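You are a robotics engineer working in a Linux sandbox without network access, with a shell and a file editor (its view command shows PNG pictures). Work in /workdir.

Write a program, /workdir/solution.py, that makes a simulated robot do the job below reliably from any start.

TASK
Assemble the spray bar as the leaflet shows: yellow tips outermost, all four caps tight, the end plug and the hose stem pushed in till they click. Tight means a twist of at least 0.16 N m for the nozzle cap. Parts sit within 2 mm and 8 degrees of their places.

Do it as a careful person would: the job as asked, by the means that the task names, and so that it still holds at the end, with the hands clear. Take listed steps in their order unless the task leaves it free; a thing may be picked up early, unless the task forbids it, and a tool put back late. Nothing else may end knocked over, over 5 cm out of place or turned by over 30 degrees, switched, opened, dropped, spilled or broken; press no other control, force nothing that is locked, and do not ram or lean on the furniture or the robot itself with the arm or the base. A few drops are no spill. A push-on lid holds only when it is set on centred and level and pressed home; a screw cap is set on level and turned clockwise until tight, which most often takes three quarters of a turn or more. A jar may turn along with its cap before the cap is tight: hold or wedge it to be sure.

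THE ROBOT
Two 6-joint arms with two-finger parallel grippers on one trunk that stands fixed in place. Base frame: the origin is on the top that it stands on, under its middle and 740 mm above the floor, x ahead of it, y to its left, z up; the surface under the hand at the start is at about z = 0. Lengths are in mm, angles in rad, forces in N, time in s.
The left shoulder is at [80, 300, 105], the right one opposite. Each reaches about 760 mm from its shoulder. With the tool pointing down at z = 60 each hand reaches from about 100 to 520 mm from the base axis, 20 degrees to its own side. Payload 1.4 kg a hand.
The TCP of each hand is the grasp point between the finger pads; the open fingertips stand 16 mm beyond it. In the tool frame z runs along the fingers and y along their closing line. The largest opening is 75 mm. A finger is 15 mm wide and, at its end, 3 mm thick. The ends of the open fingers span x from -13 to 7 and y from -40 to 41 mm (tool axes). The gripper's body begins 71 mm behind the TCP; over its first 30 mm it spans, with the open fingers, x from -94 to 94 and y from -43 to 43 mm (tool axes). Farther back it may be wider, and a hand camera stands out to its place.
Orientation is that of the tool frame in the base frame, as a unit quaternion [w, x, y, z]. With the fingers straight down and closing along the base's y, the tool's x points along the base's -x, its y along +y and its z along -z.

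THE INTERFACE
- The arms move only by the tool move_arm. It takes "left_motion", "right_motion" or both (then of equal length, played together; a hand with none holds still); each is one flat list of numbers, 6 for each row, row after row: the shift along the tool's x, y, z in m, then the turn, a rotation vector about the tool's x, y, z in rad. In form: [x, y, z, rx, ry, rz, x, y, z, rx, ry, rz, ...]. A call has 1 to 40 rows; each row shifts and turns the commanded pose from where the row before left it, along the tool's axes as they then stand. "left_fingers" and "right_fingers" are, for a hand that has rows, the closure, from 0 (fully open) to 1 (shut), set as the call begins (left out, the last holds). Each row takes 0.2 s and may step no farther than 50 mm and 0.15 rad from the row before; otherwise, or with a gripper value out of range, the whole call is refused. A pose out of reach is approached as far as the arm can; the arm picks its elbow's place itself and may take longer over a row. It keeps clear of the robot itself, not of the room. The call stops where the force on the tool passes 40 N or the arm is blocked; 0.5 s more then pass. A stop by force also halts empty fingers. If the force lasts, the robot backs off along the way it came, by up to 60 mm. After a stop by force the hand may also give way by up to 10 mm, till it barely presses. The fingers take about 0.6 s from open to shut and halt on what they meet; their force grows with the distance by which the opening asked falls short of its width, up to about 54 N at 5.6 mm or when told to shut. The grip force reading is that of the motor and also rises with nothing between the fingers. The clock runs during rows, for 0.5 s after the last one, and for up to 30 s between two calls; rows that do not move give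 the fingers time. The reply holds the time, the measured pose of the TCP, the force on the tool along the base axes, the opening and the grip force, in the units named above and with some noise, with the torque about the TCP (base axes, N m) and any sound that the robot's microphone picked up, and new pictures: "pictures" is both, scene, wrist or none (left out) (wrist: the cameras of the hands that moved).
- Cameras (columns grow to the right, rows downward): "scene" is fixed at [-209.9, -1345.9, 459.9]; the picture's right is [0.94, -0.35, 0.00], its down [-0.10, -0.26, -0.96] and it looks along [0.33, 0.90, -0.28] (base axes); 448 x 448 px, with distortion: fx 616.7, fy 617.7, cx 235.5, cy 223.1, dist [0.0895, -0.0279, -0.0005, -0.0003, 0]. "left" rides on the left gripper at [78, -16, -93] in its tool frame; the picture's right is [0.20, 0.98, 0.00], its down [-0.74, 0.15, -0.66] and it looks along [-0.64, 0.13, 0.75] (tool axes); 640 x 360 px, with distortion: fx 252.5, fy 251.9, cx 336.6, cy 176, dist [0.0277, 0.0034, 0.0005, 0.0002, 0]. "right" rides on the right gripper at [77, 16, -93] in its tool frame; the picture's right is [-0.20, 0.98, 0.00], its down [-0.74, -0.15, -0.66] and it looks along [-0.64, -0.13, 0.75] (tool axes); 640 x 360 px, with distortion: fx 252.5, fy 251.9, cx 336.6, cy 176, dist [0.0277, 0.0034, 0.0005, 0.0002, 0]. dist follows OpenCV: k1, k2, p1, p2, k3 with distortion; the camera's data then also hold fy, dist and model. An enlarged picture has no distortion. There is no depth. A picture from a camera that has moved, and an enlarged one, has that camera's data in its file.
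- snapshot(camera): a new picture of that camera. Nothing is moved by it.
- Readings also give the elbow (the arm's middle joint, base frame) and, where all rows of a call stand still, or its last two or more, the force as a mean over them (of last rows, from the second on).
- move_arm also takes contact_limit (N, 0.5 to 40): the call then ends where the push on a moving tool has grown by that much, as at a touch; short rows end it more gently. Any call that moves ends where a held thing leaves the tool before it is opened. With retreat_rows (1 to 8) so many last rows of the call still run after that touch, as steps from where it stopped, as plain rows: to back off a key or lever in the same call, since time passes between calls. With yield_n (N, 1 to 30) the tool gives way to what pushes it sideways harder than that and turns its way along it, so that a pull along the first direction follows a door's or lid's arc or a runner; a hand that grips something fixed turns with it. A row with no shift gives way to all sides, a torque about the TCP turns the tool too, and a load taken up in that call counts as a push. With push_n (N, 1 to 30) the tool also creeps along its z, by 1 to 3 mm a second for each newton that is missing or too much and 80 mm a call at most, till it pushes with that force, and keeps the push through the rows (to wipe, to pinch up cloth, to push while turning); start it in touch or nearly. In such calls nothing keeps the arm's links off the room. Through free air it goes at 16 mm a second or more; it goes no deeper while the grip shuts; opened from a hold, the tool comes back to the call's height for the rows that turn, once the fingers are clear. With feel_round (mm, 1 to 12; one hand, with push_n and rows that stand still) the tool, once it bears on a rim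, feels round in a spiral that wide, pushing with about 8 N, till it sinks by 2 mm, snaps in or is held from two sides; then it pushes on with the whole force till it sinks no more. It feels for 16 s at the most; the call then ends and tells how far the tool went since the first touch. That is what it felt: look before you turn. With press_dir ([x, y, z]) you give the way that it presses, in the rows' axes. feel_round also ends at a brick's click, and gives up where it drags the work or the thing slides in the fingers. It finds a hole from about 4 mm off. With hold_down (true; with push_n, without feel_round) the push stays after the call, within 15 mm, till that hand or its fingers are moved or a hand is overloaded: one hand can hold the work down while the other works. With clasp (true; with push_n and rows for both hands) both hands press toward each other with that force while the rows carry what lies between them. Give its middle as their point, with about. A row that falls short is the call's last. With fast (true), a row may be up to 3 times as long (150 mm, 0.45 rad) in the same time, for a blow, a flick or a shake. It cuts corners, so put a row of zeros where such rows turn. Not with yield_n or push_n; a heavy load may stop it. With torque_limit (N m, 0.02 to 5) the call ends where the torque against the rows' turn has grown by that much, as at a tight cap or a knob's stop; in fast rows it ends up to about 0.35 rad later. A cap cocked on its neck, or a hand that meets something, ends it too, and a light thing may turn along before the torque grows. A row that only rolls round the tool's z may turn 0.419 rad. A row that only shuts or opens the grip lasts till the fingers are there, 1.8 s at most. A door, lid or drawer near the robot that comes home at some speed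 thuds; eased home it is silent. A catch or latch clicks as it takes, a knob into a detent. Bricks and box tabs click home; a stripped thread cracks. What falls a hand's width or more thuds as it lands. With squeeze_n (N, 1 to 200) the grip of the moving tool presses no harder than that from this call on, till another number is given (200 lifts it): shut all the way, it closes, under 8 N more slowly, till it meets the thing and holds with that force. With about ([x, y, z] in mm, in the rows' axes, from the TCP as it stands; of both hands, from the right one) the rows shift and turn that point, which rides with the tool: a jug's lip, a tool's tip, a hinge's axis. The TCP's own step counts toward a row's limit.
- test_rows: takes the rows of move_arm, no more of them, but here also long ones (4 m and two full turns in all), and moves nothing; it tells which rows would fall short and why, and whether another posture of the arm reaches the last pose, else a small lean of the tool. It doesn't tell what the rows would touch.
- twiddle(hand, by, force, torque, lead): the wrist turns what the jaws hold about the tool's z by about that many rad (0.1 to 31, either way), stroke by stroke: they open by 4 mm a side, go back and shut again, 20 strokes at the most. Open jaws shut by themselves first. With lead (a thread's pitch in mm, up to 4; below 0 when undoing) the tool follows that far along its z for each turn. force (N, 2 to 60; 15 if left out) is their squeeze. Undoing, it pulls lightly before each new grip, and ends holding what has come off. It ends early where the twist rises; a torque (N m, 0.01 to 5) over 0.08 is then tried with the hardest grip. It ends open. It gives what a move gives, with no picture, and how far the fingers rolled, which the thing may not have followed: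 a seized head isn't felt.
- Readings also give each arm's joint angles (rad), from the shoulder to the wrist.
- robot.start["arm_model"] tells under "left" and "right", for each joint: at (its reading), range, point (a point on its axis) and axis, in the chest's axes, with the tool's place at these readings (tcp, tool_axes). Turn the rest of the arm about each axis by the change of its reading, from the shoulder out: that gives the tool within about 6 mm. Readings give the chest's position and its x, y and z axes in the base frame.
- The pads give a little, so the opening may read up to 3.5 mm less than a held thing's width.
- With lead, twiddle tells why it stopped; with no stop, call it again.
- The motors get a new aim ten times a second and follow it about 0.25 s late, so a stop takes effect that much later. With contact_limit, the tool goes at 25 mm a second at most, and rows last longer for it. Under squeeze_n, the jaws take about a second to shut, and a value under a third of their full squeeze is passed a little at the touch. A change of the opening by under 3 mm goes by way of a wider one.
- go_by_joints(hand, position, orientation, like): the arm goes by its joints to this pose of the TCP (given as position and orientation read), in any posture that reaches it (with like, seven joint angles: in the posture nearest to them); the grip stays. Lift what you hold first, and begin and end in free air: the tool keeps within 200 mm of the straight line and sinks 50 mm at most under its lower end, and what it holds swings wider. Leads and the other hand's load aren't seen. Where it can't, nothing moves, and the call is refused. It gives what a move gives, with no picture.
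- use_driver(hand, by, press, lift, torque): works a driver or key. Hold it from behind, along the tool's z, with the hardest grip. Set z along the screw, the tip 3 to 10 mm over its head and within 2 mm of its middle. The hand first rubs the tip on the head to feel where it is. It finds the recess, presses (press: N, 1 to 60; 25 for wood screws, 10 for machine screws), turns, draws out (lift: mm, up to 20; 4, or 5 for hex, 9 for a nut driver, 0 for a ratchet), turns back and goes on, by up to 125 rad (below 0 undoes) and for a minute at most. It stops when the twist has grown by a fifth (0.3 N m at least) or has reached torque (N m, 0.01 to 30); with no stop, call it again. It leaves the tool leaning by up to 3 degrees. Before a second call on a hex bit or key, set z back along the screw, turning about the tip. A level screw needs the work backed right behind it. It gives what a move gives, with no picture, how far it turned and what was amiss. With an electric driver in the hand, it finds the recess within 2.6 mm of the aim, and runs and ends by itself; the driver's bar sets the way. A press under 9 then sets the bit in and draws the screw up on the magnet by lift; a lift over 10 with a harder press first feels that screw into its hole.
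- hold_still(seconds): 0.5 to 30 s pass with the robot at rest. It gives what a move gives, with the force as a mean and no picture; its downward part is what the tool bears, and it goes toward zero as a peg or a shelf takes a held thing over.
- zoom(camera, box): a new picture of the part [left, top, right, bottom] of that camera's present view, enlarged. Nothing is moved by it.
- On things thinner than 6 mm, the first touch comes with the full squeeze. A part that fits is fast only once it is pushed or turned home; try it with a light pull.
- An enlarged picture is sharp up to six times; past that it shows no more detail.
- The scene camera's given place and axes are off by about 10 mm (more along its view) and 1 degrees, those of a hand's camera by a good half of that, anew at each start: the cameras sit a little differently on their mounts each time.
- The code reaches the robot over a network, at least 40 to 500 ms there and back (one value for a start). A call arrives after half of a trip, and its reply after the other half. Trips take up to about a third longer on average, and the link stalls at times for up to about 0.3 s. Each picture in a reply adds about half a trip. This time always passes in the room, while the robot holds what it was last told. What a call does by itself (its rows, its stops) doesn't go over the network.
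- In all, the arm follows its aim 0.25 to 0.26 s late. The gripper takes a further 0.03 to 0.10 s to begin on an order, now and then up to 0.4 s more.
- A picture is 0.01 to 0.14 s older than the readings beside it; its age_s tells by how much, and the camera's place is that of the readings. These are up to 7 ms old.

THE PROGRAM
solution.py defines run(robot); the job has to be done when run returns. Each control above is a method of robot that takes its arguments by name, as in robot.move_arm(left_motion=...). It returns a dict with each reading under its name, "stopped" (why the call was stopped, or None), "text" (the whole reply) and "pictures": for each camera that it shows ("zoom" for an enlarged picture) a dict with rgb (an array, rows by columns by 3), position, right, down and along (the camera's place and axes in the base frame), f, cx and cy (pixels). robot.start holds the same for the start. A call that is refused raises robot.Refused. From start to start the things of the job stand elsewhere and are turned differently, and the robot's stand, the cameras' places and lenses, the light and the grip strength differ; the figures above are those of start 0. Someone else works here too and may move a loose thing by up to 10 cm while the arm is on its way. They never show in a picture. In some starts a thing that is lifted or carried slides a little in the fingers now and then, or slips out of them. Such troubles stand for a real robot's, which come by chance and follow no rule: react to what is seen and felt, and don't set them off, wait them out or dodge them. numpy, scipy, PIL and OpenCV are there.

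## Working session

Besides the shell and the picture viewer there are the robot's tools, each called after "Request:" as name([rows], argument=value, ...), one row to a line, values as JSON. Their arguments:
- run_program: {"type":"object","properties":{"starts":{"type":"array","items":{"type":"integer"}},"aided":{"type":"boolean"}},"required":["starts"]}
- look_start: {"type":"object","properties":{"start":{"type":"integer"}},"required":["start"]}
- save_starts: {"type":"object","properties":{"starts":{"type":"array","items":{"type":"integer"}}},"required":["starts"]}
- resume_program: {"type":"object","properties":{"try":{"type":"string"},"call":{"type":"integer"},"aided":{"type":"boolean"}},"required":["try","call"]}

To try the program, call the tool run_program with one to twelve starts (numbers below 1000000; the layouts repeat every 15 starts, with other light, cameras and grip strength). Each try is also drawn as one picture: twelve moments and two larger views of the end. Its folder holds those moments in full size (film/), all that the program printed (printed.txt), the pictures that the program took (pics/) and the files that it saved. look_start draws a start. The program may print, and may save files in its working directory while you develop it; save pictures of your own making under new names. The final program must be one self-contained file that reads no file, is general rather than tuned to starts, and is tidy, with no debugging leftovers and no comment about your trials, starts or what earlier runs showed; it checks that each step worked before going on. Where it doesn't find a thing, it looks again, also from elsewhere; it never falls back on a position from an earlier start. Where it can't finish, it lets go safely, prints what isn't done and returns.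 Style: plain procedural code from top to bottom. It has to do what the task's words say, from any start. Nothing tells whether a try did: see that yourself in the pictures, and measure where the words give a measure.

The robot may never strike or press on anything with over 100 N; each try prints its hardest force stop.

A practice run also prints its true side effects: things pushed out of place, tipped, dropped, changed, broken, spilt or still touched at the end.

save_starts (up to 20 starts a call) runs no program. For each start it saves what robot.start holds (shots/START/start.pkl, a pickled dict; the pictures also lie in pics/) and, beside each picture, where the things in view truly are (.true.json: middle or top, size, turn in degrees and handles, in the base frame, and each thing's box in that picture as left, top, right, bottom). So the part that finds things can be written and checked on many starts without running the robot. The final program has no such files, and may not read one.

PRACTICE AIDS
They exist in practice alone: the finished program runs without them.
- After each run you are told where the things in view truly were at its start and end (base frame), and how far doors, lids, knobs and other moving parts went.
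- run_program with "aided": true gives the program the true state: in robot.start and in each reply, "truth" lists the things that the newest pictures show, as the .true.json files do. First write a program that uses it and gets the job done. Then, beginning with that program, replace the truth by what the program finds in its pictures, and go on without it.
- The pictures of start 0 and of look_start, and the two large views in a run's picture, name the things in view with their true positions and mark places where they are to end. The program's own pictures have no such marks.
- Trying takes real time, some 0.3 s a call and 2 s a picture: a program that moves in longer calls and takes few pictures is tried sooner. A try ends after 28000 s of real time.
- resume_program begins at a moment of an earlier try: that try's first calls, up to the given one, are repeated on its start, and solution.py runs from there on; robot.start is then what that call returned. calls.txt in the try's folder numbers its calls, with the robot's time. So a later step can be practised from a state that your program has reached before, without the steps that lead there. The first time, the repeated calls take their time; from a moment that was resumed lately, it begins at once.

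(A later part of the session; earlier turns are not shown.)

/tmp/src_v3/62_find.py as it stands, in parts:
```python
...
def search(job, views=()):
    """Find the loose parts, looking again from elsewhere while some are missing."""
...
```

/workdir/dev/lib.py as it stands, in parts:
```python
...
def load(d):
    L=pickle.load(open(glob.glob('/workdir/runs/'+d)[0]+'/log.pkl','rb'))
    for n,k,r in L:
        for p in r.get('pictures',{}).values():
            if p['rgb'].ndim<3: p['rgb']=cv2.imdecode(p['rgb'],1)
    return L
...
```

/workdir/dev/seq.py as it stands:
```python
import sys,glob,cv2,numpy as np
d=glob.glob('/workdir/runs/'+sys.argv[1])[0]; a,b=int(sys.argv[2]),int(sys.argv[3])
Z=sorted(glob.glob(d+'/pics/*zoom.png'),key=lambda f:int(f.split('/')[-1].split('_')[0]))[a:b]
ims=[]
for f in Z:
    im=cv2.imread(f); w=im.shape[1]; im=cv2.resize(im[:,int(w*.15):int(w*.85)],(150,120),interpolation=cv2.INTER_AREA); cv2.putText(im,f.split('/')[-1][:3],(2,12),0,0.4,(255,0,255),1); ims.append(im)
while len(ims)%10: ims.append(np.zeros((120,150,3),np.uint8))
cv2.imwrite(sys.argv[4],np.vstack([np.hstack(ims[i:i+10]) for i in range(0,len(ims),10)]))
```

Request:
run_program(starts=[203,204,205,206,207,208,209])

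```text
start 203: the program ran to its end; ended at 1520 s after 719 calls; force stops 0; side effects: none; picture: runs/050_start203/film.png
truly, at the start (base frame, mm): tip filter middle [184.0, -193.0, 7.0], turned 115.0 degrees; spray tip middle [149.0, -383.0, 8.0], turned 88.0 degrees; tip filter middle [382.0, 28.0, 15.0], turned 156.0 degrees; spray tip middle [135.0, -60.0, 11.0], turned -100.0 degrees; tip filter middle [278.0, -143.0, 15.0], turned -84.0 degrees; spray tip middle [415.0, -98.0, 11.0], turned 131.0 degrees; tip filter middle [380.0, -352.0, 15.0], turned 16.0 degrees; spray tip middle [405.0, -230.0, 11.0], turned -157.0 degrees; nozzle cap middle [520.0, 98.0, 11.0], turned -179.0 degrees; nozzle cap middle [287.0, -13.0, 11.0], turned -161.0 degrees; nozzle cap middle [348.0, -463.0, 11.0], turned 77.0 degrees; nozzle cap middle [45.0, -450.0, 11.0], turned 123.0 degrees; end plug middle [268.0, 127.0, 10.0], turned -92.0 degrees; hose stem middle [292.0, -549.0, 10.0], turned 166.0 degrees; spray bar leaflet middle [581.0, -223.0, 133.0], turned -96.0 degrees
truly, at the end (base frame, mm): spray tip middle [340.0, -93.0, 89.0], turned 1.0 degrees; spray tip middle [340.0, -171.0, 89.0], turned -129.0 degrees; tip filter middle [340.0, -171.0, 69.0], turned -146.0 degrees; spray tip middle [340.0, -249.0, 89.0], turned 177.0 degrees; spray tip middle [340.0, -326.0, 89.0], turned -98.0 degrees; nozzle cap middle [340.0, -93.0, 79.0], turned 131.0 degrees; nozzle cap middle [340.0, -171.0, 79.0], turned -155.0 degrees; nozzle cap middle [340.0, -327.0, 79.0], turned 136.0 degrees; nozzle cap middle [340.0, -249.0, 79.0], turned -180.0 degrees; end plug middle [340.0, -40.0, 40.0], turned 179.0 degrees; hose stem middle [340.0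, -389.0, 40.0], turned 177.0 degrees; clear strainer dome middle [230.0, -910.0, 29.0], turned -90.0 degrees; clogged screen middle [410.0, -890.0, 25.0], turned -90.0 degrees
The spray bar is assembled.

start 204: the program ran to its end; ended at 1311 s after 595 calls; force stops 0; side effects: none; picture: runs/050_start204/film.png
truly, at the start (base frame, mm): tip filter middle [296.0, 340.0, 15.0], turned 38.0 degrees; spray tip middle [311.0, -222.0, 11.0], turned -155.0 degrees; tip filter middle [278.0, 49.0, 15.0], turned -75.0 degrees; spray tip middle [291.0, 114.0, 11.0], turned 89.0 degrees; tip filter middle [117.0, -112.0, 15.0], turned 105.0 degrees; spray tip middle [129.0, -377.0, 11.0], turned 17.0 degrees; tip filter middle [417.0, 165.0, 15.0], turned 38.0 degrees; spray tip middle [379.0, -335.0, 11.0], turned -128.0 degrees; nozzle cap middle [216.0, 242.0, 11.0], turned 22.0 degrees; nozzle cap middle [395.0, 112.0, 11.0], turned 81.0 degrees; nozzle cap middle [158.0, -452.0, 11.0], turned 18.0 degrees; nozzle cap middle [115.0, -39.0, 11.0], turned -108.0 degrees; end plug middle [303.0, 192.0, 10.0], turned -124.0 degrees; hose stem middle [360.0, -251.0, 10.0], turned 119.0 degrees; spray bar leaflet middle [595.0, 48.0, 133.0], turned -87.0 degrees
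truly, at the end (base frame, mm): tip filter middle [340.0, 57.0, 69.0], turned -8.0 degrees; spray tip middle [340.0, 57.0, 89.0], turned -110.0 degrees; tip filter middle [340.0, -99.0, 69.0], turned 152.0 degrees; spray tip middle [340.0, -21.0, 89.0], turned 105.0 degrees; tip filter middle [340.0, -177.0, 69.0], turned -15.0 degrees; spray tip middle [340.0, -99.0, 89.0], turned 47.0 degrees; tip filter middle [340.0, -21.0, 69.0], turned 99.0 degrees; nozzle cap middle [340.0, 57.0, 79.0], turned -76.0 degrees; nozzle cap middle [340.0, -21.0, 79.0], turned 137.0 degrees; nozzle cap middle [340.0, -99.0, 79.0], turned -134.0 degrees; end plug middle [340.0, 110.0, 40.0], turned 180.0 degrees; hose stem middle [340.0, -239.0, 40.0], turned 0.0 degrees; clear strainer dome middle [230.0, -760.0, 29.0], turned -90.0 degrees; blue ring nut middle [320.0, -740.0, 9.0], turned -90.0 degrees; clogged screen middle [410.0, -740.0, 25.0], turned -90.0 degrees
The spray bar is assembled.

start 205: the program ran to its end; ended at 1118 s after 488 calls; force stops 0; side effects: none; picture: runs/050_start205/film.png
truly, at the start (base frame, mm): tip filter middle [263.0, -86.0, 15.0], turned -14.0 degrees; spray tip middle [263.0, 259.0, 11.0], turned 22.0 degrees; tip filter middle [271.0, 57.0, 15.0], turned 143.0 degrees; spray tip middle [389.0, -174.0, 11.0], turned -161.0 degrees; tip filter middle [219.0, 350.0, 15.0], turned -42.0 degrees; spray tip middle [412.0, 147.0, 11.0], turned -125.0 degrees; tip filter middle [161.0, -163.0, 15.0], turned -129.0 degrees; spray tip middle [118.0, -5.0, 11.0], turned -155.0 degrees; nozzle cap middle [197.0, 423.0, 11.0], turned 15.0 degrees; nozzle cap middle [422.0, 212.0, 11.0], turned 3.0 degrees; nozzle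 cap middle [427.0, -4.0, 11.0], turned 106.0 degrees; nozzle cap middle [322.0, -325.0, 11.0], turned 158.0 degrees; end plug middle [279.0, 329.0, 10.0], turned -124.0 degrees; hose stem middle [517.0, -218.0, 10.0], turned 107.0 degrees; spray bar leaflet middle [611.0, 84.0, 133.0], turned -90.0 degrees
truly, at the end (base frame, mm): tip filter middle [340.0, 1.0, 69.0], turned 31.0 degrees; spray tip middle [340.0, 157.0, 89.0], turned 6.0 degrees; tip filter middle [340.0, 79.0, 69.0], turned -173.0 degrees; spray tip middle [340.0, 1.0, 89.0], turned -57.0 degrees; spray tip middle [340.0, 79.0, 89.0], turned -80.0 degrees; tip filter middle [340.0, -77.0, 69.0], turned -85.0 degrees; spray tip middle [339.0, -77.0, 89.0], turned -139.0 degrees; nozzle cap middle [340.0, 157.0, 79.0], turned -102.0 degrees; nozzle cap middle [340.0, 79.0, 79.0], turned -66.0 degrees; nozzle cap middle [340.0, 1.0, 79.0], turned 69.0 degrees; nozzle cap middle [340.0, -77.0, 79.0], turned -105.0 degrees; end plug middle [340.0, 210.0, 40.0], turned 179.0 degrees; hose stem middle [340.0, -139.0, 40.0], turned 179.0 degrees; clear strainer dome middle [230.0, -660.0, 29.0], turned -90.0 degrees; blue ring nut middle [320.0, -640.0, 9.0], turned -90.0 degrees; clogged screen middle [410.0, -640.0, 25.0], turned -90.0 degrees
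The spray bar is assembled.

start 206: the program ran to its end; ended at 932 s after 490 calls; force stops 0; side effects: none; picture: runs/050_start206/film.png
truly, at the start (base frame, mm): tip filter middle [272.0, 323.0, 15.0], turned 14.0 degrees; spray tip middle [146.0, 304.0, 11.0], turned 169.0 degrees; tip filter middle [39.0, 583.0, 15.0], turned 95.0 degrees; spray tip middle [237.0, 65.0, 11.0], turned 36.0 degrees; tip filter middle [270.0, 361.0, 15.0], turned -118.0 degrees; spray tip middle [164.0, 0.0, 11.0], turned -44.0 degrees; tip filter middle [291.0, 150.0, 15.0], turned -106.0 degrees; spray tip middle [255.0, 258.0, 11.0], turned -157.0 degrees; nozzle cap middle [96.0, 631.0, 11.0], turned -12.0 degrees; nozzle cap middle [347.0, 529.0, 11.0], turned -127.0 degrees; nozzle cap middle [67.0, 110.0, 11.0], turned -45.0 degrees; nozzle cap middle [450.0, 34.0, 11.0], turned -67.0 degrees; end plug middle [458.0, 631.0, 10.0], turned -116.0 degrees; hose stem middle [365.0, 76.0, 10.0], turned 146.0 degrees; clogged screen middle [410.0, -340.0, 25.0], turned -90.0 degrees; blue ring nut middle [320.0, -340.0, 9.0], turned -90.0 degrees
truly, at the end (base frame, mm): spray tip middle [340.0, 457.0, 89.0], turned 36.0 degrees; spray tip middle [340.0, 379.0, 89.0], turned 96.0 degrees; spray tip middle [340.0, 301.0, 89.0], turned 16.0 degrees; tip filter middle [340.0, 223.0, 69.0], turned 11.0 degrees; spray tip middle [340.0, 224.0, 89.0], turned -137.0 degrees; nozzle cap middle [340.0, 457.0, 79.0], turned -136.0 degrees; nozzle cap middle [340.0, 379.0, 79.0], turned -59.0 degrees; nozzle cap middle [340.0, 301.0, 79.0], turned -45.0 degrees; nozzle cap middle [340.0, 223.0, 79.0], turned -15.0 degrees; end plug middle [340.0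, 510.0, 40.0], turned 0.0 degrees; hose stem middle [340.0, 161.0, 40.0], turned 0.0 degrees; clean screen middle [230.0, -630.0, 25.0], turned -90.0 degrees; red scrap tray middle [370.0, -690.0, 18.0], turned -90.0 degrees; strainer leaflet middle [599.0, -490.0, 133.0], turned -90.0 degrees; spray bar leaflet middle [580.0, 347.0, 133.0], turned -80.0 degrees
The spray bar is assembled.

start 207: the program ran to its end; ended at 988 s after 482 calls; force stops 0; side effects: none; picture: runs/050_start207/film.png
truly, at the start (base frame, mm): tip filter middle [282.0, 205.0, 15.0], turned -30.0 degrees; spray tip middle [229.0, -93.0, 15.0], turned -100.0 degrees; tip filter middle [274.0, 151.0, 15.0], turned -1.0 degrees; spray tip middle [138.0, -21.0, 11.0], turned 13.0 degrees; tip filter middle [165.0, 46.0, 15.0], turned -36.0 degrees; spray tip middle [402.0, 64.0, 11.0], turned -60.0 degrees; tip filter middle [454.0, -49.0, 15.0], turned 133.0 degrees; spray tip middle [161.0, 250.0, 11.0], turned -22.0 degrees; nozzle cap middle [435.0, 326.0, 11.0], turned -106.0 degrees; nozzle cap middle [440.0, 135.0, 11.0], turned 101.0 degrees; nozzle cap middle [94.0, -115.0, 11.0], turned 40.0 degrees; nozzle cap middle [312.0, -189.0, 11.0], turned -147.0 degrees; end plug middle [355.0, 340.0, 10.0], turned -130.0 degrees; hose stem middle [315.0, -64.0, 10.0], turned 168.0 degrees; clogged screen middle [410.0, -540.0, 25.0], turned -90.0 degrees; spray bar leaflet middle [603.0, 121.0, 133.0], turned -88.0 degrees
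truly, at the end (base frame, mm): tip filter middle [340.0, 179.0, 69.0], turned 30.0 degrees; spray tip middle [340.0, 23.0, 89.0], turned -99.0 degrees; tip filter middle [340.0, 257.0, 69.0], turned 117.0 degrees; spray tip middle [340.0, 101.0, 89.0], turned 55.0 degrees; tip filter middle [340.0, 101.0, 69.0], turned -67.0 degrees; spray tip middle [340.0, 180.0, 89.0], turned -28.0 degrees; tip filter middle [340.0, 23.0, 69.0], turned 162.0 degrees; spray tip middle [340.0, 257.0, 89.0], turned -37.0 degrees; nozzle cap middle [340.0, 257.0, 79.0], turned 160.0 degrees; nozzle cap middle [340.0, 179.0, 79.0], turned 90.0 degrees; nozzle cap middle [340.0, 101.0, 79.0], turned 145.0 degrees; nozzle cap middle [340.0, 23.0, 79.0], turned -103.0 degrees; end plug middle [340.0, 310.0, 40.0], turned 180.0 degrees; hose stem middle [340.0, -39.0, 40.0], turned 174.0 degrees; clear strainer dome middle [230.0, -560.0, 29.0], turned -90.0 degrees; blue ring nut middle [320.0, -540.0, 9.0], turned -90.0 degrees
The spray bar is assembled.

start 208: the program ran to its end; ended at 1051 s after 460 calls; force stops 0; side effects: none; picture: runs/050_start208/film.png
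truly, at the start (base frame, mm): tip filter middle [249.0, 230.0, 15.0], turned 128.0 degrees; spray tip middle [250.0, 34.0, 11.0], turned 143.0 degrees; tip filter middle [318.0, -131.0, 21.0], turned -137.0 degrees; spray tip middle [283.0, -90.0, 11.0], turned 69.0 degrees; tip filter middle [280.0, -203.0, 15.0], turned -91.0 degrees; spray tip middle [165.0, -345.0, 11.0], turned -158.0 degrees; tip filter middle [313.0, 11.0, 15.0], turned 157.0 degrees; spray tip middle [441.0, -335.0, 11.0], turned 58.0 degrees; nozzle cap middle [320.0, 151.0, 11.0], turned 48.0 degrees; nozzle cap middle [369.0, 31.0, 11.0], turned -109.0 degrees; nozzle cap middle [278.0, -397.0, 11.0], turned -99.0 degrees; nozzle cap middle [127.0, -531.0, 11.0], turned 147.0 degrees; end plug middle [416.0, 160.0, 10.0], turned -79.0 degrees; hose stem middle [413.0, -416.0, 10.0], turned 135.0 degrees; spray bar leaflet middle [579.0, -75.0, 133.0], turned -94.0 degrees
truly, at the end (base frame, mm): tip filter middle [340.0, -43.0, 69.0], turned 70.0 degrees; spray tip middle [340.0, -43.0, 89.0], turned 128.0 degrees; tip filter middle [340.0, -277.0, 69.0], turned -173.0 degrees; spray tip middle [339.0, -121.0, 89.0], turned 114.0 degrees; tip filter middle [340.0, -199.0, 69.0], turned -138.0 degrees; spray tip middle [339.0, -199.0, 89.0], turned -158.0 degrees; tip filter middle [340.0, -121.0, 69.0], turned -160.0 degrees; spray tip middle [340.0, -276.0, 89.0], turned 163.0 degrees; nozzle cap middle [340.0, -43.0, 79.0], turned -43.0 degrees; nozzle cap middle [340.0, -121.0, 79.0], turned -73.0 degrees; nozzle cap middle [340.0, -199.0, 79.0], turned -166.0 degrees; nozzle cap middle [340.0, -277.0, 79.0], turned 139.0 degrees; end plug middle [340.0, 10.0, 40.0], turned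 180.0 degrees; hose stem middle [340.0, -339.0, 40.0], turned 1.0 degrees; blue ring nut middle [320.0, -840.0, 9.0], turned -90.0 degrees; clear strainer dome middle [230.0, -860.0, 29.0], turned -90.0 degrees
The spray bar is assembled.

start 209: the program ran to its end; ended at 981 s after 466 calls; force stops 0; side effects: none; picture: runs/050_start209/film.png
truly, at the start (base frame, mm): tip filter middle [274.0, -138.0, 15.0], turned 85.0 degrees; spray tip middle [293.0, -267.0, 11.0], turned 64.0 degrees; tip filter middle [415.0, -338.0, 15.0], turned -112.0 degrees; spray tip middle [473.0, -197.0, 11.0], turned -117.0 degrees; tip filter middle [406.0, -11.0, 15.0], turned -160.0 degrees; spray tip middle [195.0, -565.0, 11.0], turned -14.0 degrees; tip filter middle [412.0, -192.0, 15.0], turned 108.0 degrees; spray tip middle [396.0, -381.0, 11.0], turned 156.0 degrees; nozzle cap middle [452.0, -77.0, 11.0], turned -89.0 degrees; nozzle cap middle [240.0, 111.0, 11.0], turned 146.0 degrees; nozzle cap middle [171.0, -479.0, 11.0], turned -6.0 degrees; nozzle cap middle [392.0, -465.0, 11.0], turned -16.0 degrees; end plug middle [423.0, 66.0, 10.0], turned -146.0 degrees; hose stem middle [351.0, -547.0, 10.0], turned 124.0 degrees; spray bar leaflet middle [604.0, -208.0, 133.0], turned -90.0 degrees
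truly, at the end (base frame, mm): spray tip middle [340.0, -93.0, 89.0], turned 124.0 degrees; nozzle cap middle [340.0, -171.0, 79.0], turned -165.0 degrees; nozzle cap middle [340.0, -93.0, 79.0], turned 46.0 degrees; nozzle cap middle [340.0, -327.0, 79.0], turned -59.0 degrees; end plug middle [340.0, -40.0, 40.0], turned 1.0 degrees; hose stem middle [340.0, -389.0, 40.0], turned 180.0 degrees; clear strainer dome middle [230.0, -910.0, 29.0], turned -90.0 degrees; clogged screen middle [410.0, -890.0, 25.0], turned -90.0 degrees
The spray bar is assembled.
```

```bash
cd /workdir; python dev/seq.py 049_start197 50 140 /tmp/a.png; sed -n '/^def take_back/,$p' src/80_fitting.py
```

```text
def take_back(job, hand, part, goal):
    """Grip the part that was just let go and draw it out of its seat again; tell whether it is in the hand."""
    position, axes = holding_at(part['in hand'], part['position'], part['axes'])
    approach(job, hand, position + RISE * UP, axes, -UP)
    shift_by(job, hand, position - hand_pose(job, hand)[0], 3.)
    if close_on(job, hand, part, 30):
        shift_by(job, hand, (goal['entry'] + 10) * goal['out'], 3.)
    return is_holding(job, hand)


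# ---------------------------------------------------------------- screwing a cap down

def outward(hand, point):
    """The heading from an arm's foot to a point: the middle of the range that the hand can turn through there."""
    return np.arctan2(*(point - arm_foot(hand))[1::-1])


def heading_of(hand, point, axes):
    """The heading of a tool, counted from outward."""
    return wrap(np.arctan2(-axes[0, 1], axes[1, 1]) - outward(hand, point))


def turn_round(job, hand, cap, pose, heading, opening, **options):
    """Turn the hand, which is to have this pose, about the cap's axis to a heading or as far as there is room."""
    centre, solids, balls = cap['position'], room(job, cap), hand_balls(hand, opening)
    angle = heading - heading_of(hand, centre, pose[1])
    path = [joints_now(job, hand)]
    for a in np.linspace(0, angle, int(abs(angle) / 0.12) + 2)[1:]:
        q = joints_for(job, hand, centre + rot_z(a) @ (pose[0] - centre), rot_z(a) @ pose[1], 0.05)
        if q is None or arm_clearance(job, solids, hand, q, balls) < -2:
            break
        path += sweep(hand, path[-1], q)[1:]
    return play(job, {hand: path}, **options) if len(path) > 1 else job['reply']


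def stroke(job, hand, cap):
    """Turn the held cap clockwise as far as the wrist goes, and open; tell whether the cap resisted."""
    position, axes = hand_pose(job, hand)
    first, resisted = heading_of(hand, cap['position'], axes), False
    if first > 0.1 - HALF:
        reply = turn_round(job, hand, cap, (position - UP, axes), -HALF, HOLD['cap'][1], torque_limit=CAP_TWIST)
        resisted = 'torque' in (reply['stopped'] or '')
    turned = first - heading_of(hand, cap['position'], hand_pose(job, hand)[1])
    cap.update(axes=rot_z(-turned) @ cap['axes'], turned=cap['turned'] + turned)
    note('  stroke', round(np.degrees(turned)), resisted, job['reply'][hand + '_moment'], job['reply'][hand + '_force'], job['reply'][hand + '_width'], job['reply']['stopped'])  # DEV
    set_fingers(job, hand, WIDE)
    job['held'][hand] = None
    return resisted


def round_cap(cap, hand, heading):
    """The pose of the tool round a cap on its socket."""
    return tool_on(dict(cap, axes=np.eye(3)), outward(hand, cap['position']) + heading, USUAL_LEAN)


def swing_to(job, hand, cap, heading):
    """Turn the open hand round the cap to a heading."""
    now = heading_of(hand, cap['position'], hand_pose(job, hand)[1])
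    turn_round(job, hand, cap, round_cap(cap, hand, now), heading, WIDE)


def grip_again(job, hand, cap):
    """Swing back and grip the cap between its wings; tell whether it is held."""
    wings = np.arctan2(cap['axes'][1, 0], cap['axes'][0, 0]) - outward(hand, cap['position'])
    heading = wrap(wings - 0.3, np.pi) + 0.3
    swing_to(job, hand, cap, heading)
    for tries_left in range(2, -1, -1):
        refit(job, hand, cap)
        wings = np.arctan2(cap['axes'][1, 0], cap['axes'][0, 0]) - outward(hand, cap['position'])
        position, axes = round_cap(cap, hand, heading + wrap(wings - heading, np.pi) / 2)
        miss = position - hand_pose(job, hand)[0]
        note('  regrip', cap['position'], miss, round(np.degrees(wrap(wings - heading, np.pi))))  # DEV
        if not tries_left or norm(miss) < 2.5:
            break
        play(job, {hand: line_to(job, hand, position, axes, 3.)})
    return close_on(job, hand, cap, 200)


def reach_round(job, hand, cap):
    """Bring an open hand round the cap on its socket; tell whether it got there."""
    position, axes = round_cap(cap, hand, 0.)
    if not travel(job, hand, position + 32 * UP, axes, -UP, WIDE):
        return False
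    refit(job, hand, cap)
    play(job, {hand: line_to(job, hand, *round_cap(cap, hand, 0.), 4.)})
    return True


def tighten(job, hand, cap):
    """Turn the cap stroke by stroke until it is down and resists, then leave it; tell whether it does."""
    tight = False
    for _ in range(9):
        if grip_again(job, hand, cap):
            tight = stroke(job, hand, cap) and cap['turned'] > LEAST_TURN
        else:
            set_fingers(job, hand, WIDE)
            job['held'][hand] = None
        if tight:
            break
    swing_to(job, hand, cap, 0.)
    shift_by(job, hand, 38 * UP)
    refit(job, hand, cap)
    note('  cap done', tight, round(np.degrees(cap['turned'])), cap['position'], truth_near(job, middle_of(cap)))  # DEV
    return tight


def screw_down(job, hand, cap):
    """Screw down the cap that was just set on, best with the nearer hand held upright; tell whether it is tight."""
    nearer, cap['turned'] = 'left' if cap['position'][1] > 0 else 'right', 0.
    stroke(job, hand, cap)
    if hand == nearer and abs(hand_pose(job, hand)[1][2, 2]) > 0.93:
        if tighten(job, hand, cap):
            return True
    else:
        shift_by(job, hand, 38 * UP)
    return any(reach_round(job, other, cap) and tighten(job, other, cap) for other in (nearer, OTHER[nearer]))
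```

View /tmp/a.png

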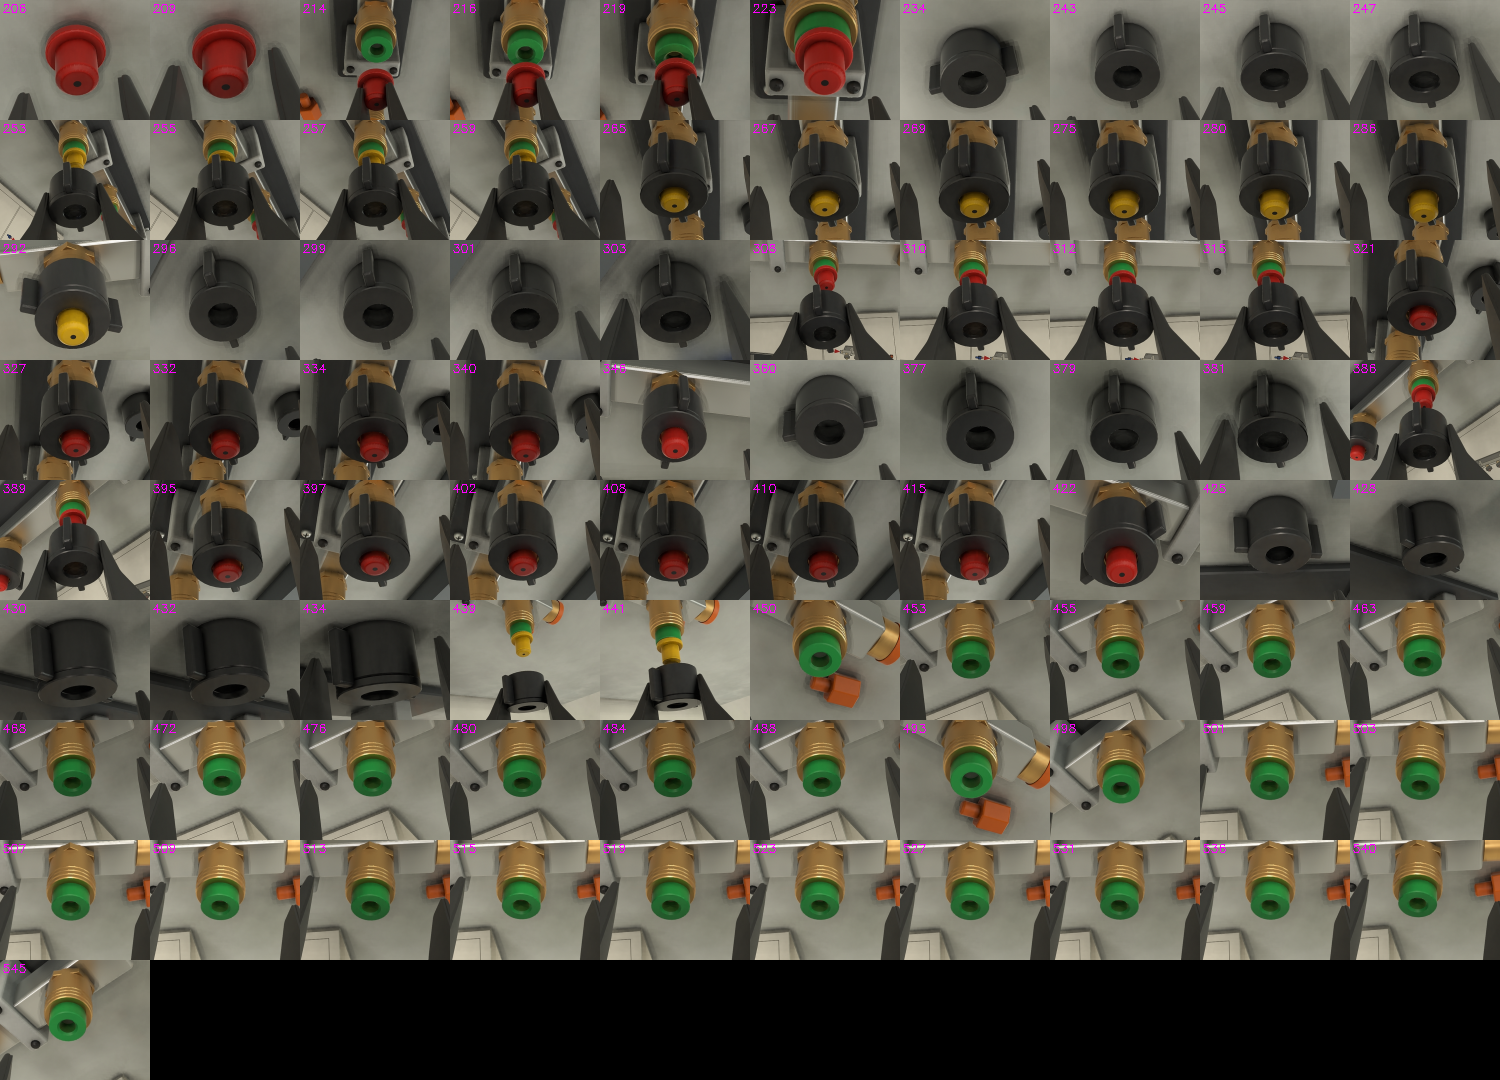

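```bash
cd /workdir; cat > dev/callof.py <<'P'
import json,glob,sys,numpy as np
d=glob.glob('/workdir/runs/'+sys.argv[1])[0]; a,b=int(sys.argv[2]),int(sys.argv[3])
L=[l.split() for l in open(d+'/calls.txt')]
z=[l for l in L if l[-1]=='zoom']
Z=sorted(glob.glob(d+'/pics/*zoom.png'),key=lambda f:int(f.split('/')[-1][:3]))
I=[]
for l,f in zip(z,Z):
    n=int(f.split('/')[-1][:3])
    if a<=n<=b:
        j=json.load(open(f[:-4]+'.json')); print(l,n,np.round(j['position']),np.round(j['along'],2)); I.append(int(l[0]))
print([' '.join(l) for l in L[I[0]-1:I[-1]]])
P
python dev/callof.py 049_start197 434 450; ls runs/049_start197/film; cat > solution.py <<'P'
def run(robot):
    print(robot.start['text'][:1500])
    robot.snapshot(camera='left')
    robot.snapshot(camera='right')
    robot.zoom(camera='scene', box=[150, 130, 300, 280])
P
```

```text
['384', '876.7', 's', 'zoom'] 434 [ 180. -221.   54.] [ 0.73  0.63 -0.26]
['389', '887.8', 's', 'zoom'] 439 [ 239. -115.  174.] [ 0.79  0.56 -0.24]
['391', '891.9', 's', 'zoom'] 441 [ 239. -112.  158.] [ 0.79  0.56 -0.25]
['399', '915.0', 's', 'zoom'] 450 [258. -89. 207.] [ 0.65  0.4  -0.65]
['384 876.7 s zoom', '385 879.4 s move_arm', '386 882.4 s move_arm', '387 883.0 s test_rows', '388 887.5 s move_arm', '389 887.8 s zoom', '390 891.4 s move_arm', '391 891.9 s zoom', '392 896.6 s move_arm', '393 898.4 s move_arm', '394 902.7 s move_arm', '395 904.4 s move_arm', '396 907.2 s move_arm', '397 907.8 s test_rows', '398 914.6 s move_arm', '399 915.0 s zoom']
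00_0s.png
01_44s.png
02_87s.png
03_115s.png
04_171s.png
05_249s.png
06_347s.png
07_483s.png
08_680s.png
09_801s.png
10_940s.png
11_1072s.png
```

Request:
resume_program(try="049_start197", call=393)

```text
start 197: the program ran to its end; ended at 900 s after 3 calls; force stops 0; side effects: sb cap1 is still touched; picture: runs/051_start197/film.png
truly, at the start (base frame, mm): tip filter middle [286.0, 68.0, 15.0], turned 149.0 degrees; spray tip middle [338.0, -462.0, 11.0], turned 30.0 degrees; tip filter middle [167.0, -126.0, 15.0], turned 161.0 degrees; spray tip middle [151.0, -210.0, 11.0], turned -129.0 degrees; tip filter middle [368.0, 144.0, 15.0], turned -34.0 degrees; spray tip middle [138.0, -254.0, 11.0], turned -58.0 degrees; tip filter middle [270.0, -250.0, 15.0], turned -134.0 degrees; spray tip middle [280.0, -86.0, 11.0], turned -69.0 degrees; nozzle cap middle [275.0, -142.0, 11.0], turned 82.0 degrees; nozzle cap middle [101.0, -502.0, 11.0], turned -12.0 degrees; nozzle cap middle [269.0, -342.0, 11.0], turned 139.0 degrees; end plug middle [403.0, 8.0, 10.0], turned -105.0 degrees; hose stem middle [332.0, -389.0, 10.0], turned 118.0 degrees; spray bar leaflet middle [566.0, -284.0, 133.0], turned -86.0 degrees
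truly, at the end (base frame, mm): spray tip middle [340.0, -277.0, 89.0], turned -165.0 degrees; spray tip middle [340.0, -121.0, 89.0], turned -23.0 degrees; spray tip middle [339.0, -199.0, 89.0], turned -135.0 degrees; spray tip middle [341.0, -41.0, 90.0], turned -112.0 degrees; nozzle cap middle [340.0, -121.0, 79.0], turned 150.0 degrees; nozzle cap middle [342.0, -39.0, 87.0], turned 76.0 degrees; nozzle cap middle [340.0, -277.0, 79.0], turned 67.0 degrees; nozzle cap middle [340.0, -199.0, 79.0], turned 176.0 degrees; end plug middle [403.0, 8.0, 10.0], turned -105.0 degrees; hose stem middle [332.0, -389.0, 10.0], turned 118.0 degrees; spray bar leaflet middle [566.0, -284.0, 133.0], turned -86.0 degrees
time_s: 898.4
left_position: [247.5, 535.2, 195.8]
left_orientation: [0.084, -0.433, 0.897, 0.042]
left_force: [-0.7, -0.2, -0.3]
left_mean force: [0.14, -0.23, 0.09]
left_moment: [0.01, 0.01, -0.03]
left_width: 30.0
left_finger_force: 0.1
left_joint angles: [-0.897, 0.145, 0.0, 1.368, 1.44, 1.574, 0.002]
left_elbow: [98.5, 346.1, 365.5]
right_position: [336.9, -40.5, 99.2]
right_orientation: [0.287, -0.343, 0.886, 0.123]
right_force: [0.6, -0.6, 5.7]
right_mean force: [0.87, -0.1, 6.17]
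right_moment: [-0.09, 0.15, 0.02]
right_width: 28.9
right_finger_force: 25.8
right_joint angles: [0.744, 0.019, 0.0, 1.991, 0.494, 1.552, 0.01]
right_elbow: [77.3, -282.3, 371.9]
right joints allow a turn about the tool's z of: [2.094, -2.094]
chest position: [-0.0, 0.1, 104.9]
chest axes: [[1.0, 0.0, 0.0001], [0.0, 1.0, 0.0], [-0.0001, 0.0, 1.0]]
```

Request:
resume_program(try="049_start197", call=395)

```text
start 197: the program ran to its end; ended at 906 s after 3 calls; force stops 0; side effects: none; picture: runs/052_start197/film.png
truly, at the start (base frame, mm): tip filter middle [286.0, 68.0, 15.0], turned 149.0 degrees; spray tip middle [338.0, -462.0, 11.0], turned 30.0 degrees; tip filter middle [167.0, -126.0, 15.0], turned 161.0 degrees; spray tip middle [151.0, -210.0, 11.0], turned -129.0 degrees; tip filter middle [368.0, 144.0, 15.0], turned -34.0 degrees; spray tip middle [138.0, -254.0, 11.0], turned -58.0 degrees; tip filter middle [270.0, -250.0, 15.0], turned -134.0 degrees; spray tip middle [280.0, -86.0, 11.0], turned -69.0 degrees; nozzle cap middle [275.0, -142.0, 11.0], turned 82.0 degrees; nozzle cap middle [101.0, -502.0, 11.0], turned -12.0 degrees; nozzle cap middle [269.0, -342.0, 11.0], turned 139.0 degrees; end plug middle [403.0, 8.0, 10.0], turned -105.0 degrees; hose stem middle [332.0, -389.0, 10.0], turned 118.0 degrees; spray bar leaflet middle [566.0, -284.0, 133.0], turned -86.0 degrees
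truly, at the end (base frame, mm): spray tip middle [340.0, -277.0, 89.0], turned -165.0 degrees; spray tip middle [340.0, -121.0, 89.0], turned -23.0 degrees; tip filter middle [340.0, -43.0, 69.0], turned -107.0 degrees; spray tip middle [339.0, -199.0, 89.0], turned -135.0 degrees; spray tip middle [288.0, -99.0, 8.0], turned -5.0 degrees; nozzle cap middle [340.0, -121.0, 79.0], turned 150.0 degrees; nozzle cap middle [265.0, 8.0, 15.0], turned -151.0 degrees; nozzle cap middle [340.0, -277.0, 79.0], turned 67.0 degrees; nozzle cap middle [340.0, -199.0, 79.0], turned 176.0 degrees; end plug middle [403.0, 8.0, 10.0], turned -105.0 degrees; hose stem middle [332.0, -389.0, 10.0], turned 118.0 degrees; spray bar leaflet middle [566.0, -284.0, 133.0], turned -86.0 degrees
time_s: 904.4
left_position: [247.5, 535.2, 195.8]
left_orientation: [0.084, -0.433, 0.897, 0.042]
left_force: [-0.7, -0.2, -0.3]
left_mean force: [0.11, -0.19, 0.07]
left_moment: [0.01, 0.01, -0.03]
left_width: 30.0
left_finger_force: 0.1
left_joint angles: [-0.897, 0.145, 0.0, 1.368, 1.44, 1.574, 0.002]
left_elbow: [98.5, 346.1, 365.5]
right_position: [339.8, -40.4, 94.7]
right_orientation: [0.291, 0.396, 0.864, -0.112]
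right_force: [-0.5, -1.8, 1.2]
right_mean force: [-0.15, -0.84, 1.82]
right_moment: [-0.09, -0.01, 0.03]
right_width: 57.9
right_finger_force: 0.0
right_joint angles: [0.913, 0.464, 0.0, 1.398, 1.382, 2.197, 1.805]
right_elbow: [142.3, -190.3, 343.9]
right joints allow a turn about the tool's z of: [0.175, -4.014]
chest position: [-0.0, 0.1, 104.9]
chest axes: [[1.0, 0.0, 0.0], [0.0, 1.0, 0.0], [0.0, 0.0, 1.0]]
```

Request:
resume_program(try="049_start197", call=396)

```text
start 197: the program ran to its end; ended at 909 s after 3 calls; force stops 0; side effects: none; picture: runs/053_start197/film.png
truly, at the start (base frame, mm): tip filter middle [286.0, 68.0, 15.0], turned 149.0 degrees; spray tip middle [338.0, -462.0, 11.0], turned 30.0 degrees; tip filter middle [167.0, -126.0, 15.0], turned 161.0 degrees; spray tip middle [151.0, -210.0, 11.0], turned -129.0 degrees; tip filter middle [368.0, 144.0, 15.0], turned -34.0 degrees; spray tip middle [138.0, -254.0, 11.0], turned -58.0 degrees; tip filter middle [270.0, -250.0, 15.0], turned -134.0 degrees; spray tip middle [280.0, -86.0, 11.0], turned -69.0 degrees; nozzle cap middle [275.0, -142.0, 11.0], turned 82.0 degrees; nozzle cap middle [101.0, -502.0, 11.0], turned -12.0 degrees; nozzle cap middle [269.0, -342.0, 11.0], turned 139.0 degrees; end plug middle [403.0, 8.0, 10.0], turned -105.0 degrees; hose stem middle [332.0, -389.0, 10.0], turned 118.0 degrees; spray bar leaflet middle [566.0, -284.0, 133.0], turned -86.0 degrees
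truly, at the end (base frame, mm): spray tip middle [340.0, -277.0, 89.0], turned -165.0 degrees; spray tip middle [340.0, -121.0, 89.0], turned -23.0 degrees; tip filter middle [340.0, -43.0, 69.0], turned -107.0 degrees; spray tip middle [339.0, -199.0, 89.0], turned -135.0 degrees; spray tip middle [288.0, -99.0, 8.0], turned -5.0 degrees; nozzle cap middle [340.0, -121.0, 79.0], turned 150.0 degrees; nozzle cap middle [265.0, 8.0, 15.0], turned -151.0 degrees; nozzle cap middle [340.0, -277.0, 79.0], turned 67.0 degrees; nozzle cap middle [340.0, -199.0, 79.0], turned 176.0 degrees; end plug middle [403.0, 8.0, 10.0], turned -105.0 degrees; hose stem middle [332.0, -389.0, 10.0], turned 118.0 degrees; spray bar leaflet middle [566.0, -284.0, 133.0], turned -86.0 degrees
time_s: 907.2
left_position: [247.5, 535.2, 195.8]
left_orientation: [0.084, -0.433, 0.897, 0.042]
left_force: [-0.7, -0.2, -0.3]
left_mean force: [0.15, -0.21, 0.1]
left_moment: [0.01, 0.01, -0.03]
left_width: 30.0
left_finger_force: 0.1
left_joint angles: [-0.897, 0.145, 0.0, 1.368, 1.44, 1.574, 0.002]
left_elbow: [98.5, 346.1, 365.5]
right_position: [341.7, -38.8, 124.7]
right_orientation: [0.289, 0.397, 0.863, -0.116]
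right_force: [-0.4, -1.4, -0.7]
right_mean force: [-1.06, -2.24, -1.62]
right_moment: [-0.01, -0.06, 0.01]
right_width: 57.9
right_finger_force: 0.0
right_joint angles: [0.911, 0.485, 0.0, 1.248, 1.518, 2.194, 1.808]
right_elbow: [146.3, -186.3, 341.9]
right joints allow a turn about the tool's z of: [0.175, -0.175]
chest position: [-0.0, 0.1, 104.9]
chest axes: [[1.0, 0.0, 0.0], [0.0, 1.0, 0.0], [0.0, 0.0, 1.0]]
```

```bash
cd /workdir; cp solution.py /tmp/probe.py; cp /tmp/final_v3.py solution.py; ls runs/05[123]*/pics
```

```text
runs/051_start197/pics:
446_left.json
446_left.png
447_right.json
447_right.png
448_zoom.json
448_zoom.png

runs/052_start197/pics:
449_left.json
449_left.png
450_right.json
450_right.png
451_zoom.json
451_zoom.png

runs/053_start197/pics:
450_left.json
450_left.png
451_right.json
451_right.png
452_zoom.json
452_zoom.png
```

```bash
cd /workdir; cat > dev/capin.py <<'P'
import glob,re,sys,collections,numpy as np
np.set_printoptions(precision=1,suppress=True)
rows=[]
for f in sorted(sum((glob.glob('runs/'+g+'/notes.txt') for g in sys.argv[1:]),[])):
    L=open(f).read().splitlines(); kind=None; seq=[]; facing=None
    for i,l in enumerate(L):
        m=re.search(r"PLAN (\w+).*\((\S+), .(\w+)., (\S+), (\S+),",l)
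        if m: kind,lean=m[1],float(m[5])
        if 'aside' in l and 'facing' in l: facing=float(l.split()[-1])
        if 'set in' in l: seq.append(l.split('set in')[1].strip())
        elif seq and '>>' not in l:
            if kind=='black':
                nxt=[x for x in L[i:i+8] if 'regrip' in x][:1]
                rows.append((f.split('/')[1],lean,facing,seq,nxt))
            seq=[]
for lean in sorted({r[1] for r in rows}):
    v=np.array([float(r[3][-1].split()[0]) for r in rows if r[1]==lean]); print(lean,len(v),np.percentile(v,[0,10,50,90,97,100]),'facing',np.median([r[2] for r in rows if r[1]==lean]))
for r in rows:
    if float(r[3][-1].split()[0])>1.6: print(r[0],r[1],r[2],[re.sub(' +',' ',s) for s in r[3]],[re.sub(' +',' ',s)[:40] for s in r[4]])
P
ls -d runs/*/notes.txt | cut -d/ -f2 | cut -d_ -f1 | uniq -c | tr '\n' ' '; echo; python dev/capin.py '02[0-9]_*' '03*' '04*'
```

```text
      2 010       4 011       1 012       4 013       2 015       6 016       8 017      12 019       8 021      12 023       8 024      12 025       8 027       3 029       8 030       8 031       4 032      10 035       2 036       4 037       3 038       4 044 Traceback (most recent call last):
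  File "/workdir/dev/capin.py", line 17, in <module>
    v=np.array([float(r[3][-1].split()[0]) for r in rows if r[1]==lean]); print(lean,len(v),np.percentile(v,[0,10,50,90,97,100]),'facing',np.median([r[2] for r in rows if r[1]==lean]))
                                                                                                                                          ~~~~~~~~~^^^^^^^^^^^^^^^^^^^^^^^^^^^^^^^^^^^^
    return _ureduce(a, func=_median, keepdims=keepdims, axis=axis, out=out,
                    overwrite_input=overwrite_input)
    r = func(a, **kwargs)
    part = partition(a, kth, axis=axis)
    a.partition(kth, axis=axis, kind=kind, order=order)
    ~~~~~~~~~~~^^^^^^^^^^^^^^^^^^^^^^^^^^^^^^^^^^^^^^^^
TypeError: '<' not supported between instances of 'NoneType' and 'NoneType'
```

```bash
cd /workdir; python - <<'P'
import cv2,numpy as np
a=cv2.resize(cv2.imread('runs/049_start197/pics/441_zoom.png'),(640,360)); b=cv2.imread('runs/051_start197/pics/447_right.png'); b=cv2.resize(b[90:270,180:500],(640,360),interpolation=cv2.INTER_CUBIC)
cv2.imwrite('/tmp/m.png',np.hstack([a,b]))
P
cat src/20_shapes.py
```

```text
# ---------------------------------------------------------------- shapes
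# A shape is a list of convex pieces, each a cloud of points; z runs along the part's axis.
# A part is a dict: kind, colour, position, axes, known (examined from close by) and place (its seat, or None).

def round_piece(*rings, sides=40, phase=0.):
    a = phase + np.arange(sides) * 2 * np.pi / sides
    return np.vstack([np.c_[r * np.cos(a), r * np.sin(a), np.full(sides, float(z))] for r, z in rings])


def box_piece(x, y, z):
    return np.array([[a, b, c] for a in x for b in y for c in z], float)


FINGER = ((16., 5.4, -6.25, 2.8), (-12.9, 7., -28.2, 6.7), (-58., 8., -51., 24.5))    # z, front, back, thickness


def finger_shape(opening):
    cuts = [np.array([(front, 0, z), (back, 0, z), (front, thick, z), (back, 2.8, z)]) + [0, opening / 2, 0]
            for z, front, back, thick in FINGER]
    return [np.vstack(cuts[k:k + 2]) * [1, side, 1] for k in (0, 1) for side in (-1, 1)]


def hexagon(low, high):
    return round_piece((10.9, low), (11.45, low + 0.5), (11.45, high - 0.5), (10.9, high), sides=6, phase=HALF)


# Each part's origin is the middle of the end that goes in first.
FILTER_BODY = round_piece((4.3, 0), (5.15, 0.9), (5.15, 22))
FILTER_RING = round_piece((8.45, 22), (8.75, 22.3), (8.75, 29.45), (8.2, 30))
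SHAPE = {
    'filter': [FILTER_BODY, FILTER_RING],
    'tip': [round_piece((2.6, 0), (3.45, 0.85), (3.45, 6)),
            round_piece((8.4, 5.9), (8.75, 6.25), (8.75, 8.5), (8.4, 8.85)),
            round_piece((5.97, 8.85), (5.97, 19.1), (4.07, 21))],
    'cap': [round_piece((14.7, 0), (14.8, 0.3), (14.85, 21.9)), box_piece((14, 20.8), (-1.85, 1.85), (2.4, 20.9)),
            box_piece((-20.8, -14), (-1.85, 1.85), (2.4, 20.9))],
    'plug': [round_piece((3.9, 0), (5, 1.1), (5, 13)), hexagon(13, 33)],
    'stem': [round_piece((4.75, 0), (5.92, 1.2), (5.92, 13)), hexagon(13, 33),
             round_piece((5.1, 33), (5.6, 46), (4.6, 51))]}
SOCKET_NECK = round_piece((11.3, -9.5), (11.3, -24))
PORT = round_piece((11.22, 0), (11.22, -5))
PORT_PIPE = round_piece((10.2, -5), (10.2, -16))
PORT_NOSE = round_piece((10.2, 0), (10.2, 1))
CAP_HOLE = [round_piece((6.7, 22), (6.7, 21.9))]
KIND = {'green': 'filter', 'red': 'tip', 'yellow': 'tip', 'black': 'cap', 'orange': 'plug', 'blue': 'stem'}
LENGTH = {'filter': 30., 'tip': 21., 'cap': 22., 'plug': 33., 'stem': 51.}
RESTING_TILTS = {'filter': (0., 1.41, np.pi), 'tip': (0., 0.8, 1.82, np.pi), 'cap': (0.,), 'plug': (HALF,),
                 'stem': (HALF,)}

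# The bar's frame: the origin on the table under its middle, y toward the orange end.
SOCKET_PLACES = np.array([[0., y, 76.] for y in (-117, -39, 39, 117)])
PORT_PLACES = {'blue': np.array([0., -165.5, 40.]), 'orange': np.array([0., 165.5, 40.])}


def layers_of(colour):
    """The outlines that a part of that colour is known by."""
    if colour == 'green':
        return [([FILTER_RING], 'green', 0, 30)]
    if colour == 'black':
        return [(SHAPE['cap'], 'black', 0, 22), (CAP_HOLE, 'any', 0, 22)]
    return [(SHAPE[KIND[colour]], colour, 0, 51)]


def placed(shape, position, axes):
    return [piece @ axes.T + position for piece in shape]


def body_of(part):
    """The points of a part's shape, where it is thought to be."""
    return np.vstack(placed(SHAPE[part['kind']], part['position'], part['axes']))


def middle_of(part):
    return part['position'] + part['axes'][:, 2] * LENGTH[part['kind']] / 2


def is_upright(part):
    return part['axes'][2, 2] > 0.95


def attitudes_at(tilt, count):
    """The axes of a part that rests at this tilt: for so many headings, unless it stands on end."""
    headings = np.arange(count if np.sin(tilt) > 0.1 else 1) * 2 * np.pi / count
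    return [rot_z(heading) @ rot_y(tilt) for heading in headings]


def lowest_point(kind, axes):
    return (np.vstack(SHAPE[kind]) @ axes[2]).min()


def resting_at(kind, spot, axes):
    """The position of a part that rests on the table with its middle over a spot."""
    return (spot - axes[:, 2] * LENGTH[kind] / 2) * [1, 1, 0] - lowest_point(kind, axes) * UP


def ground_under(part):
    return part['position'][2] + lowest_point(part['kind'], part['axes'])
```

View /tmp/m.png

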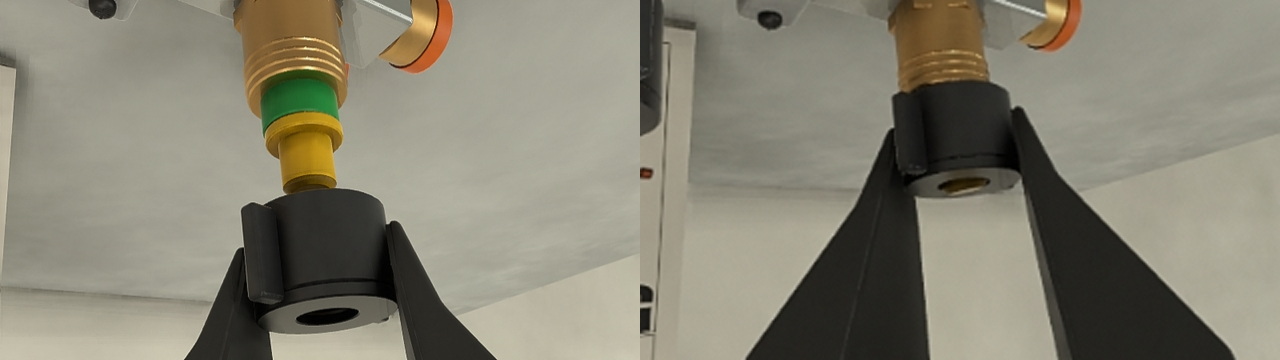

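```bash
cd /workdir; sed -i 's/facing=None/facing=0./' dev/capin.py; python dev/capin.py '02[0-9]_*' '03*' '04*' | cut -c1-230
```

```text
0.0 13 [-2.6 -2.1 -0.7  1.9  2.8  3.2] facing 0.0
0.15 158 [-3.7 -1.7 -0.5  1.1  2.3  6.8] facing 0.0
0.3 21 [-2.5 -1.8 -0.3  1.   2.1  3.5] facing 0.0
0.45 15 [-1.1 -1.   0.   2.3  3.7  4. ] facing 0.62
0.6 9 [-0.4 -0.2  0.   1.   1.9  2.3] facing 0.0
021_start15 0.45 0.0 ['3.4 [2.9, -3.1, 3.6]', '3.2 [1.1, -1.8, 4.3]'] []
023_start21 0.0 0.0 ['3.5 [1.2, -2.2, 3.3]', '3.2 [2.4, -1.2, 6.9]'] []
023_start35 0.15 0.0 ['2.6 [2.1, 0.1, 3.9]', '2.3 [0.6, -0.9, 7.1]'] ['402 regrip True [ 343.8 -194.3 71.6] [-5']
025_start42 0.15 0.0 ['2.7 [1.0, -0.1, 3.9]', '2.6 [2.1, -1.0, 6.9]'] ['405 regrip True [349.1 175.6 71.8] [-5.7']
025_start44 0.15 0.0 ['2.7 [1.2, -0.2, 5.1]', '2.6 [1.5, 0.0, 8.1]'] ['381 regrip True [ 334.2 -170.4 71.5] [-2']
025_start46 0.0 0.0 ['2.4 [2.2, -0.1, 4.3]', '2.2 [3.0, -0.1, 8.6]'] ['383 regrip True [ 339.4 -216.5 72. ] [-0']
025_start48 0.15 0.0 ['2.0 [0.2, 0.6, 2.5]', '1.9 [2.3, 1.5, 4.8]'] ['322 regrip True [331.2 -22.2 73.5] [-2.2']
027_start42 0.15 0.0 ['2.2 [ -0.8 0.2 -29.8] [2.1, -1.4, 5.6]', '2.1 [ -0.8 0.1 -29.9] [3.2, -0.3, 8.9]'] ['345 regrip [348.4 252.2 72. ] [-3.6 3.8 ']
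027_start53 0.15 0.0 ['4.2 [ 0.7 0.4 -27.5] [0.8, -0.1, 6.1]', '3.9 [ 0.7 0. -27.9] [1.6, -0.2, 9.7]'] []
035_start107 0.15 0.82 ['2.5 [ -1.4 -0.5 -28.2] [-0.2, -1.1, 4.0]', '2.3 [ -1.4 -0.4 -28.4] [2.6, 0.0, 8.5]'] ['328 regrip [ 338.9 -195.4 72. ] [-3.9 -0']
035_start109 0.15 0.84 ['7.3 [ 1.1 1.2 -21.1] [1.7, 0.9, 4.6]', '6.8 [ 1.3 1.2 -21.6] [1.6, 0.7, 10.9]'] []
035_start110 0.3 0.76 ['3.6 [ 1.4 0.6 -25.6] [2.2, -2.3, 2.7]', '3.5 [ 1.3 0.8 -25.7] [2.8, -2.5, 5.2]'] []
044_start129 0.6 0.54 ['2.4 [ 2.2 -1.6 -28.2] [0.3, -0.9, 3.1]', '2.3 [ 2.3 -1.5 -28.3] [0.6, -0.1, 4.6]'] ['368 regrip [343.1 -25. 74.4] [-0.5 -0. 1']
044_start144 0.45 0.67 ['4.2 [ 1. -0.5 -25.6] [0.6, -0.3, 3.9]', '4.0 [ 1.1 -0.5 -25.7] [1.2, -2.2, 6.4]'] []
044_start144 0.15 0.85 ['2.7 [ 0.2 1. -27.4] [1.9, 0.7, 1.8]', '2.3 [ 1.3 1.8 -27.9] [2.7, 1.0, 5.7]'] ['448 regrip [ 339.9 -100.9 72.6] [ 0.9 0.']
```

```bash
cd /workdir; cat > solution.py <<'P'
def run(robot):
    print([l for l in robot.start['text'].splitlines() if not l.startswith(('left','chest'))])
    r = robot.snapshot(camera='right')
    print([t for t in r['truth'] if abs(t.get('middle',[0,0,0])[1]+43)<30 and t.get('middle',[0,0,0])[2]>60])
P
```

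```text
(no output)
```

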